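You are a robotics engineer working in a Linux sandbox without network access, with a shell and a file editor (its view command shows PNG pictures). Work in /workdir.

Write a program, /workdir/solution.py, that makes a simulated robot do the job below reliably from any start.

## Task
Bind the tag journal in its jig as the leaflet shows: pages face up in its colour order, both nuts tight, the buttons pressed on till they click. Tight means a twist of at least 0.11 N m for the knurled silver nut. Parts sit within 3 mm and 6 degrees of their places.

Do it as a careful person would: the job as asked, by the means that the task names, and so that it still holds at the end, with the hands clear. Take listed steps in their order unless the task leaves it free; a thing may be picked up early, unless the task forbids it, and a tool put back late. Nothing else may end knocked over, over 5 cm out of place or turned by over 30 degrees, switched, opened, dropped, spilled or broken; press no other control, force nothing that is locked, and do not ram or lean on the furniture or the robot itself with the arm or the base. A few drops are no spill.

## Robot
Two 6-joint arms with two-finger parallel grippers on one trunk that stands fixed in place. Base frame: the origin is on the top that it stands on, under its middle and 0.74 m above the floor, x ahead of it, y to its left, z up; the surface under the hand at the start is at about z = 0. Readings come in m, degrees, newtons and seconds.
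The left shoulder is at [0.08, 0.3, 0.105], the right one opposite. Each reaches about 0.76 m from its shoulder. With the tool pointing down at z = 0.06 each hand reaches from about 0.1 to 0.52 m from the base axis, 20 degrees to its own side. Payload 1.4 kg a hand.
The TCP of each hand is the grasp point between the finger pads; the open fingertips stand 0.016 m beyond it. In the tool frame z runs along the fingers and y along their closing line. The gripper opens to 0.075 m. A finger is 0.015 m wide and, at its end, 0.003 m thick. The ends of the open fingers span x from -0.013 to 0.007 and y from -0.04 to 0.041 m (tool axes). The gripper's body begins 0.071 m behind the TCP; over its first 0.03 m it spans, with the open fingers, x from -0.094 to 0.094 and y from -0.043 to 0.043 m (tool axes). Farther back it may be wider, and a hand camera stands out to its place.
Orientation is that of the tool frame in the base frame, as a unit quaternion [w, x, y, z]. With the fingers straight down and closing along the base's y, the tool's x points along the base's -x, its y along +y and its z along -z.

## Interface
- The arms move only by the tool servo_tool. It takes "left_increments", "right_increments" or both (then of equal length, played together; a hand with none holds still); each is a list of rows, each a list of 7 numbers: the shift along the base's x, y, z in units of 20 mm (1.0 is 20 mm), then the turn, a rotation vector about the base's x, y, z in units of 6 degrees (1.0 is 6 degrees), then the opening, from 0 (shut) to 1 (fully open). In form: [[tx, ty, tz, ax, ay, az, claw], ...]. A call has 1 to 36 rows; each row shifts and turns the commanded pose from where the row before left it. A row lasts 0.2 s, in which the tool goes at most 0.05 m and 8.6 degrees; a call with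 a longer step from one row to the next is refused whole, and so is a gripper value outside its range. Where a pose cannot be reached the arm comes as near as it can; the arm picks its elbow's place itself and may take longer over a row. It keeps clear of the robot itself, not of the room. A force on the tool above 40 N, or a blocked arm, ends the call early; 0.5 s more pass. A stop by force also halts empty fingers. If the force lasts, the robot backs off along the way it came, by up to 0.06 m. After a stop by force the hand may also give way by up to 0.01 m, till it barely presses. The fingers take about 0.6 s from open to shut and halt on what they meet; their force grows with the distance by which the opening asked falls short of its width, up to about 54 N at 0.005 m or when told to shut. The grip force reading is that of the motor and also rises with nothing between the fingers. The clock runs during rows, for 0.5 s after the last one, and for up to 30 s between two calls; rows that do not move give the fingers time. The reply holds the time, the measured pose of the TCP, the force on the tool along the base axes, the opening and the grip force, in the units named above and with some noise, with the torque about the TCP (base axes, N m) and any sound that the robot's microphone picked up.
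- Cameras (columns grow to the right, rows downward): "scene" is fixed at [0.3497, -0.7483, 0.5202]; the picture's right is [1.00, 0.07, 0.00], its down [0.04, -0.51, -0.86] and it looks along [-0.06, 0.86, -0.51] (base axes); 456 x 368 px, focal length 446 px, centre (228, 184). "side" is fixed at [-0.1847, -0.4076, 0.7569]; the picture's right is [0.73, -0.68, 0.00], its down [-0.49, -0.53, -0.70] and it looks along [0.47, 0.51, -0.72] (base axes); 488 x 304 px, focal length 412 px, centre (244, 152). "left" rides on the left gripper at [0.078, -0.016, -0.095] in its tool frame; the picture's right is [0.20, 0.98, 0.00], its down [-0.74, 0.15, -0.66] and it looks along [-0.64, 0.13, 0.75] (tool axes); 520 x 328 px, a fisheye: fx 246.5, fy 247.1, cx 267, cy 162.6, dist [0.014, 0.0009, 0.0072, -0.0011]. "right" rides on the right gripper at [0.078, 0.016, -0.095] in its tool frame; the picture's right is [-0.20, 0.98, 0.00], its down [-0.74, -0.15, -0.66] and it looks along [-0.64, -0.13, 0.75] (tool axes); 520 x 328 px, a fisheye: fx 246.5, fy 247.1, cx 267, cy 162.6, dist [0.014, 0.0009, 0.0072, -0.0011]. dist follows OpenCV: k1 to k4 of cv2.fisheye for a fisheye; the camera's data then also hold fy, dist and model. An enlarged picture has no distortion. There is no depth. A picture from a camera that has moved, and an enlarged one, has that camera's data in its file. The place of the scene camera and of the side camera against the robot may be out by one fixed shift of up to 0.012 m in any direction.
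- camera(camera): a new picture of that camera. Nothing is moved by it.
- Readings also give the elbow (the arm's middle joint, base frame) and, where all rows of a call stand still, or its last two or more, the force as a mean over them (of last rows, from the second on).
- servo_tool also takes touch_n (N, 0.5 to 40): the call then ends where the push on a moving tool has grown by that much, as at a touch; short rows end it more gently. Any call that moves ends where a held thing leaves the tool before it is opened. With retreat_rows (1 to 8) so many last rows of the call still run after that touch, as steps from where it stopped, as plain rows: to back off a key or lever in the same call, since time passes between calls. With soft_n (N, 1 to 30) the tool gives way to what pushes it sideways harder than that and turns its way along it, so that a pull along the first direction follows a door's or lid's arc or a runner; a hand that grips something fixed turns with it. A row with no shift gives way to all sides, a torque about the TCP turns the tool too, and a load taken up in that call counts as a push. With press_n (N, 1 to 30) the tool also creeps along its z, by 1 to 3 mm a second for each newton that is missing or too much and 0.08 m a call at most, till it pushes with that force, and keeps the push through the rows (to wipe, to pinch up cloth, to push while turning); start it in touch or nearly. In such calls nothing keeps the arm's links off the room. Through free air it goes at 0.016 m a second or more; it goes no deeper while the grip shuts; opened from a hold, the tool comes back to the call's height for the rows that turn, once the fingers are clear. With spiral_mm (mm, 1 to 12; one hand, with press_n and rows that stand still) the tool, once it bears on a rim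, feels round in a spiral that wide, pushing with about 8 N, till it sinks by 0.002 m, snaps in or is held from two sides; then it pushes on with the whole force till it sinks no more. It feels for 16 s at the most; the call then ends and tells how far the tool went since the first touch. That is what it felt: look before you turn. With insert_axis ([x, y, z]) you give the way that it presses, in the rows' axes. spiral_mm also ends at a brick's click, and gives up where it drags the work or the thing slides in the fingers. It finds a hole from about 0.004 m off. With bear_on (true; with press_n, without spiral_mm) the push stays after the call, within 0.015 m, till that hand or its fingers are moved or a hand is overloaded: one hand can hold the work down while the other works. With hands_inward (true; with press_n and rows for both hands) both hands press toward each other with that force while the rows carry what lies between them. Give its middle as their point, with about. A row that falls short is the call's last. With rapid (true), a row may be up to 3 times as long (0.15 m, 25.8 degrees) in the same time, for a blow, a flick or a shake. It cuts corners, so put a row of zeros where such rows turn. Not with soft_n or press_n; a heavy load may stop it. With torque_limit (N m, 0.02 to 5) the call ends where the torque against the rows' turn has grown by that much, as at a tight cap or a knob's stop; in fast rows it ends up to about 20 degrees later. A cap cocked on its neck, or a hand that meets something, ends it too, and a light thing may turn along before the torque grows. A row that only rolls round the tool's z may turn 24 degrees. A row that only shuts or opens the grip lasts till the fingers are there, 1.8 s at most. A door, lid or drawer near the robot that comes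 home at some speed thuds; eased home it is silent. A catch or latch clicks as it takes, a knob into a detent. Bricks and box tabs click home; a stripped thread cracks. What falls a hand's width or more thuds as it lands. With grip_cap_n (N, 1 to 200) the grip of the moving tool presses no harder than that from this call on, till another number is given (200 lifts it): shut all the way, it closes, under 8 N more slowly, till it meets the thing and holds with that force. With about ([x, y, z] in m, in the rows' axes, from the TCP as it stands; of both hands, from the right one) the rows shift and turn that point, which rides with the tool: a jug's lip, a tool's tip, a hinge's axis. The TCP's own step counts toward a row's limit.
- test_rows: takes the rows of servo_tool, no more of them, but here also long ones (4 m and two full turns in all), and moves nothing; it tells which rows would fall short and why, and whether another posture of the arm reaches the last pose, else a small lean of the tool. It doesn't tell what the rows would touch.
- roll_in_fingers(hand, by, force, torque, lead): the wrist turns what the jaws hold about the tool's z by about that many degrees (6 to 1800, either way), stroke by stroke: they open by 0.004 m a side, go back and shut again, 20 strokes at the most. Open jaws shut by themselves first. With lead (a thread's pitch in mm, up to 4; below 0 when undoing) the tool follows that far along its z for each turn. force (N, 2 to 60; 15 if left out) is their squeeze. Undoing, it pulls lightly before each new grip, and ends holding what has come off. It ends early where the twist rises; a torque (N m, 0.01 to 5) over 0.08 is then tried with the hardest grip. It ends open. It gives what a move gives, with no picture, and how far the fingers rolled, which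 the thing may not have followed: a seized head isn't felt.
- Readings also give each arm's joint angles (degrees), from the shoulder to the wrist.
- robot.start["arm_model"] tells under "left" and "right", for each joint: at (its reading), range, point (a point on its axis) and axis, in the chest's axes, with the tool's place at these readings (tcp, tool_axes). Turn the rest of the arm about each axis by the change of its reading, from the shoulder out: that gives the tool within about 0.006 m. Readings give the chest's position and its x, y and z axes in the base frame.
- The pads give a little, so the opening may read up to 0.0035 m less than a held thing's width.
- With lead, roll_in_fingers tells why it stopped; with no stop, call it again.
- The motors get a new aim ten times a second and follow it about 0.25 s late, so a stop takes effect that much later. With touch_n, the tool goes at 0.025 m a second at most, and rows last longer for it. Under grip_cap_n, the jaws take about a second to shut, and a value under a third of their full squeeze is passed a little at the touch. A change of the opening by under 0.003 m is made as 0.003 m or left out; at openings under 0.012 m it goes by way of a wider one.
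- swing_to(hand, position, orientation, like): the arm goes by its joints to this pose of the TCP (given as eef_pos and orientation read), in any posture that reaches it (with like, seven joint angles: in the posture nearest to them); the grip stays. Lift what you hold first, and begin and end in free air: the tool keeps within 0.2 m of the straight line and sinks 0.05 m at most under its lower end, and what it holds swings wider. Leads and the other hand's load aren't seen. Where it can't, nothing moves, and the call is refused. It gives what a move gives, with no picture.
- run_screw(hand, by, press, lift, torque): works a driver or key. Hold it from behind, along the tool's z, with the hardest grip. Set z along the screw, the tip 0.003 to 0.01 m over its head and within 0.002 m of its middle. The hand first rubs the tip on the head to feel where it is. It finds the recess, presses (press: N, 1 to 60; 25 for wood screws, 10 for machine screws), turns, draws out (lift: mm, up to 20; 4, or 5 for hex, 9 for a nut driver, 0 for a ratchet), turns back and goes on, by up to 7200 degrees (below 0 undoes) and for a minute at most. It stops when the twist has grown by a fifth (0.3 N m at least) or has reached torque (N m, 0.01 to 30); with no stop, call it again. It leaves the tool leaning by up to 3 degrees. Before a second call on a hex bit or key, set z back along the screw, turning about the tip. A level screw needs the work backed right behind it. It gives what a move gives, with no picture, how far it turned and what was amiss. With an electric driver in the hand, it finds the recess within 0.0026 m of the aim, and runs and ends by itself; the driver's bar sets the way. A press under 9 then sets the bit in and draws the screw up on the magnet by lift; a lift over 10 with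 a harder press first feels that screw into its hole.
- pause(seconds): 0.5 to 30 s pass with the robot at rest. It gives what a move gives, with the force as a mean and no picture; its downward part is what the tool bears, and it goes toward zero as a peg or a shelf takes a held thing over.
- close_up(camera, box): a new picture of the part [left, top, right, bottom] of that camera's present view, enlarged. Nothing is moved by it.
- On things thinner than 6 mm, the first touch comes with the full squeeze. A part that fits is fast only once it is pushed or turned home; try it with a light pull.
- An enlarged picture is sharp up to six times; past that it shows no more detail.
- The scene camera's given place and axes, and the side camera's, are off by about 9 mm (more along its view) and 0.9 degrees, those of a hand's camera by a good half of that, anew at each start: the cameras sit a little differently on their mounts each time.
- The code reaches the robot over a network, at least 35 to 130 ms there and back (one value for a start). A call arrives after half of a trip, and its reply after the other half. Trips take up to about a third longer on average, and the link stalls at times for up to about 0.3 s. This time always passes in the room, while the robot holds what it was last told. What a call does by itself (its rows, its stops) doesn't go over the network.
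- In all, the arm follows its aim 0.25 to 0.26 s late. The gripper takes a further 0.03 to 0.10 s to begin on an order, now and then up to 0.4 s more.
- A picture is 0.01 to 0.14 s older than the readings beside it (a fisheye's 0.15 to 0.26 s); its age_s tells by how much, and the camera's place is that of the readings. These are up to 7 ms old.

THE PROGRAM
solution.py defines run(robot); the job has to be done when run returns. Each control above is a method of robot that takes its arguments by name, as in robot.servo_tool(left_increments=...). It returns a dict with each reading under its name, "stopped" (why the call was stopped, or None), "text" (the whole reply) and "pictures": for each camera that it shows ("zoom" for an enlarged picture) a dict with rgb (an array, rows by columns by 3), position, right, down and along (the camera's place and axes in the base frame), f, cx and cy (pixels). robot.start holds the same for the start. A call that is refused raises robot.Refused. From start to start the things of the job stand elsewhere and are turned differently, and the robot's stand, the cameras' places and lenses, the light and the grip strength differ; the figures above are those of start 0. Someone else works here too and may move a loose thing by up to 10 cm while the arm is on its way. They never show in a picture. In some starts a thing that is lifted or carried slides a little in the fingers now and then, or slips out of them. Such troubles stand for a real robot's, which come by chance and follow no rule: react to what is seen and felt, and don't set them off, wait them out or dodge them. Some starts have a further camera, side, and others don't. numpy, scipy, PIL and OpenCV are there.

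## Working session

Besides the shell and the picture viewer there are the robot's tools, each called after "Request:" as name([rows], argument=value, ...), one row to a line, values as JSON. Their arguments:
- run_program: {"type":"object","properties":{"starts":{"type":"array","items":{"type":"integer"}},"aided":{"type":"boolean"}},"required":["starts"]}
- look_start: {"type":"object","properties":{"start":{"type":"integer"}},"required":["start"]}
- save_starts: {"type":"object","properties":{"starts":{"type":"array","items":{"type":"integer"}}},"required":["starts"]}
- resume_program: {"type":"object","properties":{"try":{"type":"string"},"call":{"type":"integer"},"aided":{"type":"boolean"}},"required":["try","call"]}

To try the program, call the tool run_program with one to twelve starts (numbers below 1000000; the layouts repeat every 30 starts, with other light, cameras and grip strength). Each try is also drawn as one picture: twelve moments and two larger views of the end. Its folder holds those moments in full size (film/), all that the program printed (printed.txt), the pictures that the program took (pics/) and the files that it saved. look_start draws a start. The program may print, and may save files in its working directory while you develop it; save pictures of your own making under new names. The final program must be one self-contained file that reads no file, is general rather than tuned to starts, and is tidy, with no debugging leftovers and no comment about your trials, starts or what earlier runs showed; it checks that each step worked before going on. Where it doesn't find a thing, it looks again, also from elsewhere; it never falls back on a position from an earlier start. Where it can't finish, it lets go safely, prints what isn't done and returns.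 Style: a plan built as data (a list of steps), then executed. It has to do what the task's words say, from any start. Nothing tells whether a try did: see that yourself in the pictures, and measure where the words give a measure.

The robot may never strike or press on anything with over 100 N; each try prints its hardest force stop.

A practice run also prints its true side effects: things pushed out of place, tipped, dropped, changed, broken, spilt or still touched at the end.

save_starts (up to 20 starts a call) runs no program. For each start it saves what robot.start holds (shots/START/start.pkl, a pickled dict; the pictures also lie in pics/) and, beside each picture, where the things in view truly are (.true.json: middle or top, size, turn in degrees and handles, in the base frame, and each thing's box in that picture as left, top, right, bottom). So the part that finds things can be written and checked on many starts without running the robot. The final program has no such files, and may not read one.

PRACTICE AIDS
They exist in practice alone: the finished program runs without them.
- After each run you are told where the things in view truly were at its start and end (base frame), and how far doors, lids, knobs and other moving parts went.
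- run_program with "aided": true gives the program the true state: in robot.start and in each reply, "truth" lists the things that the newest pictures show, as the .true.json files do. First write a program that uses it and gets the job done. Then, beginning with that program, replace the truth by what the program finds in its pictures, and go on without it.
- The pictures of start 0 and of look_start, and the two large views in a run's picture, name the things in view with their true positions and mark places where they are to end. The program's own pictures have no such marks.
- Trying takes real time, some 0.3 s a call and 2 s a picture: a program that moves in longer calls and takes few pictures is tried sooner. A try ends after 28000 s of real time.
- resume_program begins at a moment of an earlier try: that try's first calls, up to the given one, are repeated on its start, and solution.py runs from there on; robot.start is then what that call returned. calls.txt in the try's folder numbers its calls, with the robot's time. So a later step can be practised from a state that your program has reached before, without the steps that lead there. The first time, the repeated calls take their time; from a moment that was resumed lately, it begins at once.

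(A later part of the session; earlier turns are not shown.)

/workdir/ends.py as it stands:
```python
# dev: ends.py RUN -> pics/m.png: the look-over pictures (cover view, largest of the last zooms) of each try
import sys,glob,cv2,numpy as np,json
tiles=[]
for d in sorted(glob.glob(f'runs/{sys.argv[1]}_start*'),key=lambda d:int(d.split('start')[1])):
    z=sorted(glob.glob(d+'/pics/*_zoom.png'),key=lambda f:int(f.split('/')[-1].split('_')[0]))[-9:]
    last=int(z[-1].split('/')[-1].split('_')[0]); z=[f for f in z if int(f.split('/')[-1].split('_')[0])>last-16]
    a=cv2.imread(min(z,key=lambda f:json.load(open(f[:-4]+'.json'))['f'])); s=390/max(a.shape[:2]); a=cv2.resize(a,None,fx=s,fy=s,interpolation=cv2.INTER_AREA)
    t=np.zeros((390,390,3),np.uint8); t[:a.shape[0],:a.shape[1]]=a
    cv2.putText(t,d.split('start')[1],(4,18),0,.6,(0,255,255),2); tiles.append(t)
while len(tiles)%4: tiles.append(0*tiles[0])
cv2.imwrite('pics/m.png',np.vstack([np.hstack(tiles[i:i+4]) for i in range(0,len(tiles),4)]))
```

Request:
run_program(starts=[363,362,379,383,370,371,372,373,374,375])

```text
start 363: the program ran to its end; ended at 1515 s after 833 calls; force stops 0; side effects: none; picture: runs/049_start363/film.png
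truly, at the start (base frame, m): black tag page middle [0.243, 0.195, 0.02], turned -90.0 degrees; brown spacer strip middle [0.233, 0.08, 0.019], turned -90.0 degrees; pink tag page middle [0.338, -0.295, 0.02], turned -90.0 degrees; brown spacer strip middle [0.233, 0.024, 0.019], turned -90.0 degrees; cream tag page middle [0.433, 0.045, 0.02], turned -90.0 degrees; brown spacer strip middle [0.233, -0.032, 0.019], turned -90.0 degrees; teal tag page middle [0.338, 0.195, 0.02], turned -90.0 degrees; brown spacer strip middle [0.233, -0.088, 0.019], turned -90.0 degrees; yellow tag page middle [0.338, 0.045, 0.02], turned -90.0 degrees; brown spacer strip middle [0.233, -0.144, 0.019], turned -90.0 degrees; purple tag page middle [0.433, 0.195, 0.02], turned -90.0 degrees; brown spacer strip middle [0.233, -0.2, 0.019], turned -90.0 degrees; red front cover middle [0.433, -0.295, 0.022], turned -90.0 degrees; brass binding bar middle [0.233, -0.28, 0.019], turned -90.0 degrees; knurled silver nut middle [0.165, -0.077, 0.006], turned 3.0 degrees; knurled silver nut middle [0.109, -0.183, 0.006], turned 52.0 degrees
truly, at the end (base frame, m): black tag page middle [0.349, -0.12, 0.016], turned -90.0 degrees; brown spacer strip middle [0.349, -0.066, 0.017], turned -90.0 degrees; pink tag page middle [0.348, -0.12, 0.021], turned -90.0 degrees; brown spacer strip middle [0.348, -0.067, 0.022], turned -90.0 degrees; cream tag page middle [0.349, -0.121, 0.027], turned -91.0 degrees; brown spacer strip middle [0.349, -0.067, 0.027], turned -91.0 degrees; teal tag page middle [0.348, -0.12, 0.032], turned -91.0 degrees; brown spacer strip middle [0.349, -0.067, 0.033], turned -91.0 degrees; yellow tag page middle [0.348, -0.121, 0.037], turned -91.0 degrees; brown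 spacer strip middle [0.349, -0.067, 0.038], turned -90.0 degrees; purple tag page middle [0.349, -0.121, 0.043], turned -91.0 degrees; brown spacer strip middle [0.349, -0.067, 0.043], turned -91.0 degrees; red front cover middle [0.348, -0.12, 0.05], turned -91.0 degrees; brass binding bar middle [0.348, -0.066, 0.05], turned -91.0 degrees; knurled silver nut middle [0.331, -0.066, 0.057], turned 171.0 degrees; knurled silver nut middle [0.367, -0.067, 0.057], turned 21.0 degrees
The journal is bound.

start 362: the program ran to its end; ended at 1658 s after 870 calls; force stops 0; side effects: none; picture: runs/049_start362/film.png
truly, at the start (base frame, m): black tag page middle [0.243, 0.245, 0.02], turned -90.0 degrees; brown spacer strip middle [0.233, 0.13, 0.019], turned -90.0 degrees; pink tag page middle [0.338, -0.245, 0.02], turned -90.0 degrees; brown spacer strip middle [0.233, 0.074, 0.019], turned -90.0 degrees; cream tag page middle [0.433, 0.095, 0.02], turned -90.0 degrees; brown spacer strip middle [0.233, 0.018, 0.019], turned -90.0 degrees; teal tag page middle [0.338, 0.245, 0.02], turned -90.0 degrees; brown spacer strip middle [0.233, -0.038, 0.019], turned -90.0 degrees; yellow tag page middle [0.338, 0.095, 0.02], turned -90.0 degrees; brown spacer strip middle [0.233, -0.094, 0.019], turned -90.0 degrees; purple tag page middle [0.433, 0.245, 0.02], turned -90.0 degrees; brown spacer strip middle [0.233, -0.15, 0.019], turned -90.0 degrees; red front cover middle [0.433, -0.245, 0.022], turned -90.0 degrees; brass binding bar middle [0.233, -0.23, 0.019], turned -90.0 degrees; knurled silver nut middle [0.164, -0.076, 0.006], turned -64.0 degrees; knurled silver nut middle [0.132, -0.256, 0.006], turned -108.0 degrees
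truly, at the end (base frame, m): black tag page middle [0.347, -0.071, 0.016], turned -91.0 degrees; brown spacer strip middle [0.348, -0.017, 0.017], turned -91.0 degrees; pink tag page middle [0.347, -0.071, 0.021], turned -91.0 degrees; brown spacer strip middle [0.349, -0.017, 0.022], turned -91.0 degrees; cream tag page middle [0.348, -0.07, 0.027], turned -90.0 degrees; brown spacer strip middle [0.348, -0.017, 0.027], turned -90.0 degrees; teal tag page middle [0.348, -0.071, 0.032], turned -91.0 degrees; brown spacer strip middle [0.349, -0.017, 0.033], turned -91.0 degrees; yellow tag page middle [0.348, -0.071, 0.037], turned -91.0 degrees; brown spacer strip middle [0.348, -0.017, 0.038], turned -90.0 degrees; purple tag page middle [0.348, -0.071, 0.043], turned -91.0 degrees; brown spacer strip middle [0.348, -0.017, 0.043], turned -90.0 degrees; red front cover middle [0.348, -0.069, 0.05], turned -90.0 degrees; brass binding bar middle [0.348, -0.016, 0.05], turned -91.0 degrees; knurled silver nut middle [0.33, -0.016, 0.057], turned 175.0 degrees; knurled silver nut middle [0.366, -0.017, 0.057], turned -94.0 degrees
The journal is bound.

start 379: the program ran to its end; ended at 1678 s after 886 calls; force stops 0; side effects: none; picture: runs/049_start379/film.png
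truly, at the start (base frame, m): black tag page middle [0.243, 0.295, 0.02], turned -90.0 degrees; brown spacer strip middle [0.233, 0.18, 0.019], turned -90.0 degrees; pink tag page middle [0.338, -0.195, 0.02], turned -90.0 degrees; brown spacer strip middle [0.233, 0.124, 0.019], turned -90.0 degrees; cream tag page middle [0.433, 0.145, 0.02], turned -90.0 degrees; brown spacer strip middle [0.233, 0.068, 0.019], turned -90.0 degrees; teal tag page middle [0.338, 0.295, 0.02], turned -90.0 degrees; brown spacer strip middle [0.233, 0.012, 0.019], turned -90.0 degrees; yellow tag page middle [0.338, 0.145, 0.02], turned -90.0 degrees; brown spacer strip middle [0.233, -0.044, 0.019], turned -90.0 degrees; purple tag page middle [0.433, 0.295, 0.02], turned -90.0 degrees; brown spacer strip middle [0.233, -0.1, 0.019], turned -90.0 degrees; red front cover middle [0.433, -0.195, 0.022], turned -90.0 degrees; brass binding bar middle [0.233, -0.18, 0.019], turned -90.0 degrees; knurled silver nut middle [0.14, -0.22, 0.006], turned -60.0 degrees; knurled silver nut middle [0.196, -0.24, 0.015], turned -9.0 degrees
truly, at the end (base frame, m): black tag page middle [0.348, -0.02, 0.016], turned -89.0 degrees; brown spacer strip middle [0.348, 0.033, 0.017], turned -90.0 degrees; pink tag page middle [0.348, -0.02, 0.021], turned -90.0 degrees; brown spacer strip middle [0.348, 0.033, 0.022], turned -90.0 degrees; cream tag page middle [0.348, -0.02, 0.027], turned -89.0 degrees; brown spacer strip middle [0.348, 0.033, 0.027], turned -89.0 degrees; teal tag page middle [0.349, -0.02, 0.032], turned -89.0 degrees; brown spacer strip middle [0.348, 0.032, 0.033], turned -90.0 degrees; yellow tag page middle [0.349, -0.021, 0.037], turned -89.0 degrees; brown spacer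 strip middle [0.348, 0.032, 0.038], turned -90.0 degrees; purple tag page middle [0.348, -0.021, 0.043], turned -90.0 degrees; brown spacer strip middle [0.348, 0.033, 0.043], turned -90.0 degrees; red front cover middle [0.348, -0.02, 0.05], turned -90.0 degrees; brass binding bar middle [0.347, 0.034, 0.05], turned -90.0 degrees; knurled silver nut middle [0.33, 0.033, 0.057], turned -70.0 degrees; knurled silver nut middle [0.366, 0.033, 0.057], turned 12.0 degrees
The journal is bound.

start 383: the program ran to its end; ended at 1862 s after 959 calls; force stops 0; side effects: none; picture: runs/049_start383/film.png
truly, at the start (base frame, m): black tag page middle [0.243, 0.195, 0.02], turned -90.0 degrees; brown spacer strip middle [0.233, 0.08, 0.019], turned -90.0 degrees; pink tag page middle [0.338, -0.295, 0.02], turned -90.0 degrees; brown spacer strip middle [0.233, 0.024, 0.019], turned -90.0 degrees; cream tag page middle [0.433, 0.045, 0.02], turned -90.0 degrees; brown spacer strip middle [0.233, -0.032, 0.019], turned -90.0 degrees; teal tag page middle [0.338, 0.195, 0.02], turned -90.0 degrees; brown spacer strip middle [0.233, -0.088, 0.019], turned -90.0 degrees; yellow tag page middle [0.338, 0.045, 0.02], turned -90.0 degrees; brown spacer strip middle [0.233, -0.144, 0.019], turned -90.0 degrees; purple tag page middle [0.433, 0.195, 0.02], turned -90.0 degrees; brown spacer strip middle [0.233, -0.2, 0.019], turned -90.0 degrees; red front cover middle [0.433, -0.295, 0.022], turned -90.0 degrees; brass binding bar middle [0.233, -0.28, 0.019], turned -90.0 degrees; knurled silver nut middle [0.171, -0.12, 0.006], turned -35.0 degrees; knurled silver nut middle [0.167, -0.301, 0.006], turned 146.0 degrees
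truly, at the end (base frame, m): black tag page middle [0.346, -0.12, 0.016], turned -92.0 degrees; brown spacer strip middle [0.348, -0.067, 0.017], turned -92.0 degrees; pink tag page middle [0.347, -0.121, 0.021], turned -91.0 degrees; brown spacer strip middle [0.349, -0.067, 0.022], turned -91.0 degrees; cream tag page middle [0.347, -0.12, 0.027], turned -91.0 degrees; brown spacer strip middle [0.348, -0.067, 0.027], turned -91.0 degrees; teal tag page middle [0.347, -0.12, 0.032], turned -91.0 degrees; brown spacer strip middle [0.348, -0.067, 0.033], turned -91.0 degrees; yellow tag page middle [0.348, -0.121, 0.037], turned -91.0 degrees; brown spacer strip middle [0.349, -0.068, 0.038], turned -90.0 degrees; purple tag page middle [0.347, -0.121, 0.043], turned -91.0 degrees; brown spacer strip middle [0.348, -0.067, 0.043], turned -91.0 degrees; red front cover middle [0.348, -0.12, 0.05], turned -91.0 degrees; brass binding bar middle [0.348, -0.066, 0.05], turned -91.0 degrees; knurled silver nut middle [0.33, -0.066, 0.057], turned -103.0 degrees; knurled silver nut middle [0.366, -0.067, 0.057], turned -37.0 degrees
thread the purple page on the posts: the purple page slipped out of the fingers
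set on the first nut: no arm can bring the nut from where it lies
The journal is bound.

start 370: the program ran to its end; ended at 1715 s after 900 calls; force stops 0; side effects: none; picture: runs/049_start370/film.png
truly, at the start (base frame, m): black tag page middle [0.243, 0.195, 0.02], turned -90.0 degrees; brown spacer strip middle [0.233, 0.08, 0.019], turned -90.0 degrees; pink tag page middle [0.338, -0.295, 0.02], turned -90.0 degrees; brown spacer strip middle [0.233, 0.024, 0.019], turned -90.0 degrees; cream tag page middle [0.433, 0.045, 0.02], turned -90.0 degrees; brown spacer strip middle [0.233, -0.032, 0.019], turned -90.0 degrees; teal tag page middle [0.338, 0.195, 0.02], turned -90.0 degrees; brown spacer strip middle [0.233, -0.088, 0.019], turned -90.0 degrees; yellow tag page middle [0.338, 0.045, 0.02], turned -90.0 degrees; brown spacer strip middle [0.233, -0.144, 0.019], turned -90.0 degrees; purple tag page middle [0.433, 0.195, 0.02], turned -90.0 degrees; brown spacer strip middle [0.233, -0.2, 0.019], turned -90.0 degrees; red front cover middle [0.433, -0.295, 0.022], turned -90.0 degrees; brass binding bar middle [0.233, -0.28, 0.019], turned -90.0 degrees; knurled silver nut middle [0.272, -0.406, 0.015], turned -125.0 degrees; knurled silver nut middle [0.256, -0.456, 0.015], turned -164.0 degrees
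truly, at the end (base frame, m): black tag page middle [0.348, -0.12, 0.016], turned -91.0 degrees; brown spacer strip middle [0.348, -0.066, 0.017], turned -91.0 degrees; pink tag page middle [0.347, -0.12, 0.021], turned -91.0 degrees; brown spacer strip middle [0.348, -0.066, 0.022], turned -91.0 degrees; cream tag page middle [0.347, -0.12, 0.027], turned -91.0 degrees; brown spacer strip middle [0.348, -0.067, 0.027], turned -90.0 degrees; teal tag page middle [0.348, -0.12, 0.032], turned -90.0 degrees; brown spacer strip middle [0.348, -0.067, 0.033], turned -90.0 degrees; yellow tag page middle [0.348, -0.12, 0.037], turned -91.0 degrees; brown spacer strip middle [0.349, -0.067, 0.038], turned -90.0 degrees; purple tag page middle [0.349, -0.12, 0.043], turned -90.0 degrees; red front cover middle [0.349, -0.119, 0.05], turned -90.0 degrees; brass binding bar middle [0.348, -0.065, 0.05], turned -91.0 degrees; knurled silver nut middle [0.33, -0.066, 0.057], turned 170.0 degrees; knurled silver nut middle [0.366, -0.066, 0.057], turned 111.0 degrees; large cream button middle [0.349, -0.158, 0.055], turned 150.0 degrees
The journal is bound.

start 371: the program ran to its end; ended at 1585 s after 839 calls; force stops 0; side effects: none; picture: runs/049_start371/film.png
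truly, at the start (base frame, m): black tag page middle [0.243, 0.195, 0.02], turned -90.0 degrees; brown spacer strip middle [0.233, 0.08, 0.019], turned -90.0 degrees; pink tag page middle [0.338, -0.295, 0.02], turned -90.0 degrees; brown spacer strip middle [0.233, 0.024, 0.019], turned -90.0 degrees; cream tag page middle [0.433, 0.045, 0.02], turned -90.0 degrees; brown spacer strip middle [0.233, -0.032, 0.019], turned -90.0 degrees; teal tag page middle [0.338, 0.195, 0.02], turned -90.0 degrees; brown spacer strip middle [0.233, -0.088, 0.019], turned -90.0 degrees; yellow tag page middle [0.338, 0.045, 0.02], turned -90.0 degrees; brown spacer strip middle [0.233, -0.144, 0.019], turned -90.0 degrees; purple tag page middle [0.433, 0.195, 0.02], turned -90.0 degrees; brown spacer strip middle [0.233, -0.2, 0.019], turned -90.0 degrees; red front cover middle [0.433, -0.295, 0.022], turned -90.0 degrees; brass binding bar middle [0.233, -0.28, 0.019], turned -90.0 degrees; knurled silver nut middle [0.168, -0.044, 0.006], turned -25.0 degrees; knurled silver nut middle [0.251, -0.49, 0.015], turned 34.0 degrees
truly, at the end (base frame, m): black tag page middle [0.348, -0.121, 0.016], turned -90.0 degrees; brown spacer strip middle [0.348, -0.067, 0.017], turned -91.0 degrees; pink tag page middle [0.348, -0.121, 0.021], turned -90.0 degrees; brown spacer strip middle [0.348, -0.067, 0.022], turned -91.0 degrees; cream tag page middle [0.347, -0.121, 0.027], turned -91.0 degrees; brown spacer strip middle [0.348, -0.067, 0.027], turned -91.0 degrees; teal tag page middle [0.347, -0.12, 0.032], turned -91.0 degrees; brown spacer strip middle [0.348, -0.067, 0.033], turned -91.0 degrees; yellow tag page middle [0.347, -0.121, 0.037], turned -92.0 degrees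; brown spacer strip middle [0.349, -0.067, 0.038], turned -91.0 degrees; purple tag page middle [0.347, -0.12, 0.043], turned -92.0 degrees; brown spacer strip middle [0.349, -0.067, 0.043], turned -90.0 degrees; red front cover middle [0.348, -0.12, 0.05], turned -91.0 degrees; brass binding bar middle [0.348, -0.066, 0.05], turned -91.0 degrees; knurled silver nut middle [0.331, -0.066, 0.058], turned 152.0 degrees; knurled silver nut middle [0.367, -0.067, 0.057], turned 68.0 degrees
The journal is bound.

start 372: the program ran to its end; ended at 1603 s after 865 calls; force stops 0; side effects: none; picture: runs/049_start372/film.png
truly, at the start (base frame, m): black tag page middle [0.243, 0.245, 0.02], turned -90.0 degrees; brown spacer strip middle [0.233, 0.13, 0.019], turned -90.0 degrees; pink tag page middle [0.338, -0.245, 0.02], turned -90.0 degrees; brown spacer strip middle [0.233, 0.074, 0.019], turned -90.0 degrees; cream tag page middle [0.433, 0.095, 0.02], turned -90.0 degrees; brown spacer strip middle [0.233, 0.018, 0.019], turned -90.0 degrees; teal tag page middle [0.338, 0.245, 0.02], turned -90.0 degrees; brown spacer strip middle [0.233, -0.038, 0.019], turned -90.0 degrees; yellow tag page middle [0.338, 0.095, 0.02], turned -90.0 degrees; brown spacer strip middle [0.233, -0.094, 0.019], turned -90.0 degrees; purple tag page middle [0.433, 0.245, 0.02], turned -90.0 degrees; brown spacer strip middle [0.233, -0.15, 0.019], turned -90.0 degrees; red front cover middle [0.433, -0.245, 0.022], turned -90.0 degrees; brass binding bar middle [0.233, -0.23, 0.019], turned -90.0 degrees; knurled silver nut middle [0.146, -0.164, 0.006], turned 141.0 degrees; knurled silver nut middle [0.257, -0.19, 0.015], turned -71.0 degrees
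truly, at the end (base frame, m): black tag page middle [0.347, -0.069, 0.016], turned -91.0 degrees; pink tag page middle [0.348, -0.07, 0.021], turned -91.0 degrees; cream tag page middle [0.348, -0.07, 0.027], turned -91.0 degrees; teal tag page middle [0.349, -0.07, 0.032], turned -91.0 degrees; yellow tag page middle [0.349, -0.07, 0.037], turned -90.0 degrees; brown spacer strip middle [0.349, -0.017, 0.038], turned -90.0 degrees; purple tag page middle [0.349, -0.07, 0.043], turned -90.0 degrees; red front cover middle [0.348, -0.069, 0.05], turned -91.0 degrees; brass binding bar middle [0.348, -0.015, 0.05], turned -91.0 degrees; knurled silver nut middle [0.331, -0.016, 0.057], turned 147.0 degrees; knurled silver nut middle [0.367, -0.016, 0.057], turned 136.0 degrees; large cream button middle [0.347, -0.108, 0.055], turned -149.0 degrees; small teal button middle [0.348, -0.071, 0.054], turned 179.0 degrees; ink pot rack middle [0.123, -0.775, 0.01], turned -90.0 degrees; binding board middle [0.348, -0.07, 0.009], turned -90.0 degrees; back cover middle [0.348, -0.07, 0.036], turned -91.0 degrees
The journal is bound.

start 373: the program ran to its end; ended at 1559 s after 843 calls; force stops 0; side effects: none; picture: runs/049_start373/film.png
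truly, at the start (base frame, m): black tag page middle [0.243, 0.345, 0.02], turned -90.0 degrees; brown spacer strip middle [0.233, 0.23, 0.019], turned -90.0 degrees; pink tag page middle [0.338, -0.145, 0.02], turned -90.0 degrees; brown spacer strip middle [0.233, 0.174, 0.019], turned -90.0 degrees; cream tag page middle [0.433, 0.195, 0.02], turned -90.0 degrees; brown spacer strip middle [0.233, 0.118, 0.019], turned -90.0 degrees; teal tag page middle [0.338, 0.345, 0.02], turned -90.0 degrees; brown spacer strip middle [0.233, 0.062, 0.019], turned -90.0 degrees; yellow tag page middle [0.338, 0.195, 0.02], turned -90.0 degrees; brown spacer strip middle [0.233, 0.006, 0.019], turned -90.0 degrees; purple tag page middle [0.433, 0.345, 0.02], turned -90.0 degrees; brown spacer strip middle [0.233, -0.05, 0.019], turned -90.0 degrees; red front cover middle [0.433, -0.145, 0.022], turned -90.0 degrees; brass binding bar middle [0.233, -0.13, 0.019], turned -90.0 degrees; knurled silver nut middle [0.164, 0.104, 0.006], turned -171.0 degrees; knurled silver nut middle [0.295, -0.315, 0.015], turned 102.0 degrees
truly, at the end (base frame, m): black tag page middle [0.347, 0.03, 0.016], turned -91.0 degrees; brown spacer strip middle [0.349, 0.084, 0.017], turned -91.0 degrees; pink tag page middle [0.348, 0.03, 0.021], turned -90.0 degrees; brown spacer strip middle [0.348, 0.083, 0.022], turned -91.0 degrees; cream tag page middle [0.347, 0.03, 0.027], turned -91.0 degrees; brown spacer strip middle [0.349, 0.083, 0.027], turned -91.0 degrees; teal tag page middle [0.347, 0.03, 0.032], turned -92.0 degrees; brown spacer strip middle [0.349, 0.083, 0.033], turned -91.0 degrees; yellow tag page middle [0.348, 0.03, 0.037], turned -91.0 degrees; brown spacer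 strip middle [0.349, 0.083, 0.038], turned -91.0 degrees; purple tag page middle [0.348, 0.03, 0.043], turned -91.0 degrees; brown spacer strip middle [0.349, 0.083, 0.043], turned -90.0 degrees; red front cover middle [0.348, 0.031, 0.05], turned -90.0 degrees; brass binding bar middle [0.348, 0.084, 0.05], turned -91.0 degrees; knurled silver nut middle [0.331, 0.084, 0.057], turned 89.0 degrees; knurled silver nut middle [0.367, 0.084, 0.057], turned -18.0 degrees
The journal is bound.

start 374: the program ran to its end; ended at 1749 s after 966 calls; force stops 0; side effects: none; picture: runs/049_start374/film.png
truly, at the start (base frame, m): black tag page middle [0.243, 0.395, 0.02], turned -90.0 degrees; brown spacer strip middle [0.233, 0.28, 0.019], turned -90.0 degrees; pink tag page middle [0.338, -0.095, 0.02], turned -90.0 degrees; brown spacer strip middle [0.233, 0.224, 0.019], turned -90.0 degrees; cream tag page middle [0.433, 0.245, 0.02], turned -90.0 degrees; brown spacer strip middle [0.233, 0.168, 0.019], turned -90.0 degrees; teal tag page middle [0.338, 0.395, 0.02], turned -90.0 degrees; brown spacer strip middle [0.233, 0.112, 0.019], turned -90.0 degrees; yellow tag page middle [0.338, 0.245, 0.02], turned -90.0 degrees; brown spacer strip middle [0.233, 0.056, 0.019], turned -90.0 degrees; purple tag page middle [0.433, 0.395, 0.02], turned -90.0 degrees; brown spacer strip middle [0.233, 0.0, 0.019], turned -90.0 degrees; red front cover middle [0.433, -0.095, 0.022], turned -90.0 degrees; brass binding bar middle [0.233, -0.08, 0.019], turned -90.0 degrees; knurled silver nut middle [0.119, -0.124, 0.006], turned 109.0 degrees; knurled silver nut middle [0.273, -0.244, 0.015], turned -116.0 degrees
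truly, at the end (base frame, m): black tag page middle [0.348, 0.08, 0.016], turned -91.0 degrees; brown spacer strip middle [0.349, 0.134, 0.017], turned 89.0 degrees; pink tag page middle [0.348, 0.08, 0.021], turned -91.0 degrees; brown spacer strip middle [0.349, 0.133, 0.022], turned -90.0 degrees; cream tag page middle [0.348, 0.08, 0.027], turned -91.0 degrees; brown spacer strip middle [0.348, 0.133, 0.027], turned -91.0 degrees; teal tag page middle [0.349, 0.08, 0.032], turned -89.0 degrees; brown spacer strip middle [0.349, 0.133, 0.033], turned -91.0 degrees; yellow tag page middle [0.349, 0.079, 0.037], turned -91.0 degrees; brown spacer strip middle [0.349, 0.133, 0.038], turned -91.0 degrees; purple tag page middle [0.348, 0.08, 0.043], turned -91.0 degrees; brown spacer strip middle [0.349, 0.133, 0.043], turned -90.0 degrees; red front cover middle [0.348, 0.081, 0.05], turned -91.0 degrees; brass binding bar middle [0.348, 0.134, 0.05], turned -91.0 degrees; knurled silver nut middle [0.331, 0.134, 0.058], turned -168.0 degrees; knurled silver nut middle [0.367, 0.133, 0.058], turned -33.0 degrees
thread the brass bar on the posts: the brass bar is not seen in its place
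press on the teal button: the teal button has not clicked on, or has come loose again
The journal is bound.

start 375: the program ran to its end; ended at 1629 s after 865 calls; force stops 0; side effects: none; picture: runs/049_start375/film.png
truly, at the start (base frame, m): black tag page middle [0.243, 0.295, 0.02], turned -90.0 degrees; brown spacer strip middle [0.233, 0.18, 0.019], turned -90.0 degrees; pink tag page middle [0.338, -0.195, 0.02], turned -90.0 degrees; brown spacer strip middle [0.233, 0.124, 0.019], turned -90.0 degrees; cream tag page middle [0.433, 0.145, 0.02], turned -90.0 degrees; brown spacer strip middle [0.233, 0.068, 0.019], turned -90.0 degrees; teal tag page middle [0.338, 0.295, 0.02], turned -90.0 degrees; brown spacer strip middle [0.233, 0.012, 0.019], turned -90.0 degrees; yellow tag page middle [0.338, 0.145, 0.02], turned -90.0 degrees; brown spacer strip middle [0.233, -0.044, 0.019], turned -90.0 degrees; purple tag page middle [0.433, 0.295, 0.02], turned -90.0 degrees; brown spacer strip middle [0.233, -0.1, 0.019], turned -90.0 degrees; red front cover middle [0.433, -0.195, 0.022], turned -90.0 degrees; brass binding bar middle [0.233, -0.18, 0.019], turned -90.0 degrees; knurled silver nut middle [0.292, -0.334, 0.015], turned 45.0 degrees; large cream button middle [0.49, -0.296, 0.014], turned 67.0 degrees
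truly, at the end (base frame, m): black tag page middle [0.348, -0.019, 0.016], turned -90.0 degrees; pink tag page middle [0.348, -0.02, 0.021], turned -90.0 degrees; brown spacer strip middle [0.349, 0.034, 0.022], turned -90.0 degrees; cream tag page middle [0.348, -0.019, 0.027], turned -90.0 degrees; brown spacer strip middle [0.348, 0.034, 0.027], turned -91.0 degrees; teal tag page middle [0.349, -0.02, 0.032], turned -90.0 degrees; brown spacer strip middle [0.349, 0.033, 0.033], turned -90.0 degrees; yellow tag page middle [0.349, -0.02, 0.037], turned -91.0 degrees; brown spacer strip middle [0.349, 0.033, 0.038], turned -90.0 degrees; purple tag page middle [0.349, -0.02, 0.043], turned -90.0 degrees; brown spacer strip middle [0.348, 0.034, 0.043], turned -90.0 degrees; red front cover middle [0.348, -0.019, 0.05], turned -90.0 degrees; brass binding bar middle [0.348, 0.035, 0.05], turned -91.0 degrees; knurled silver nut middle [0.367, 0.034, 0.057], turned -65.0 degrees; knurled silver nut middle [0.331, 0.034, 0.057], turned 128.0 degrees; large cream button middle [0.348, -0.058, 0.055], turned 105.0 degrees
The journal is bound.
```

```bash
cd /workdir && python ends.py 049 && cmp solution.py old/clean_049.py && cmp solution.py runs/049_start374/solution.py && echo "solution.py is the version that ran"; grep -n "open(\|import \|print(" solution.py | grep -v "arm.open\|def open"
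```

```text
solution.py is the version that ran
7:import itertools
8:from collections import Counter, namedtuple
9:from contextlib import suppress
10:from functools import cached_property, lru_cache
12:import cv2
13:import numpy as np
14:from scipy import fft, ndimage
15:from scipy.linalg import block_diag
16:from scipy.spatial import ConvexHull
17:from scipy.spatial.transform import Rotation
2095:                print(f"{step.title}: {trouble}")
2120:    print("Not done: " + "; ".join(step.title for step in undone) if undone else "The journal is bound.")
```

View /workdir/pics/m.png

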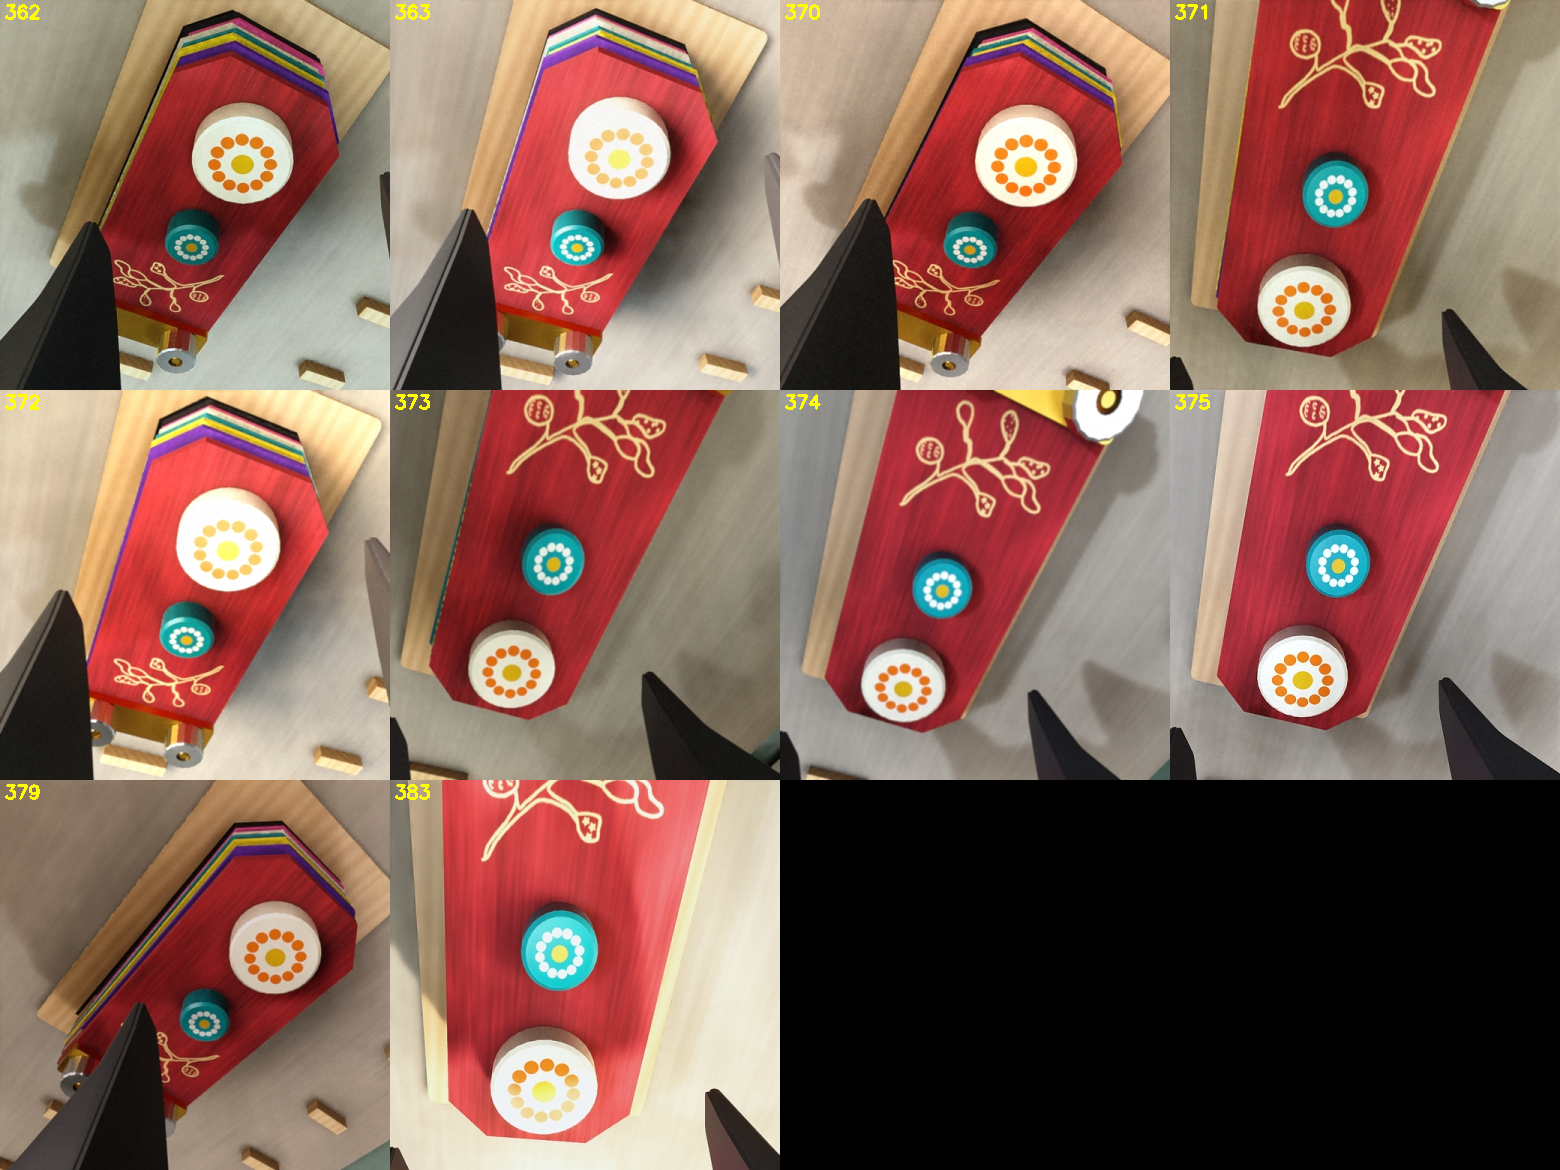

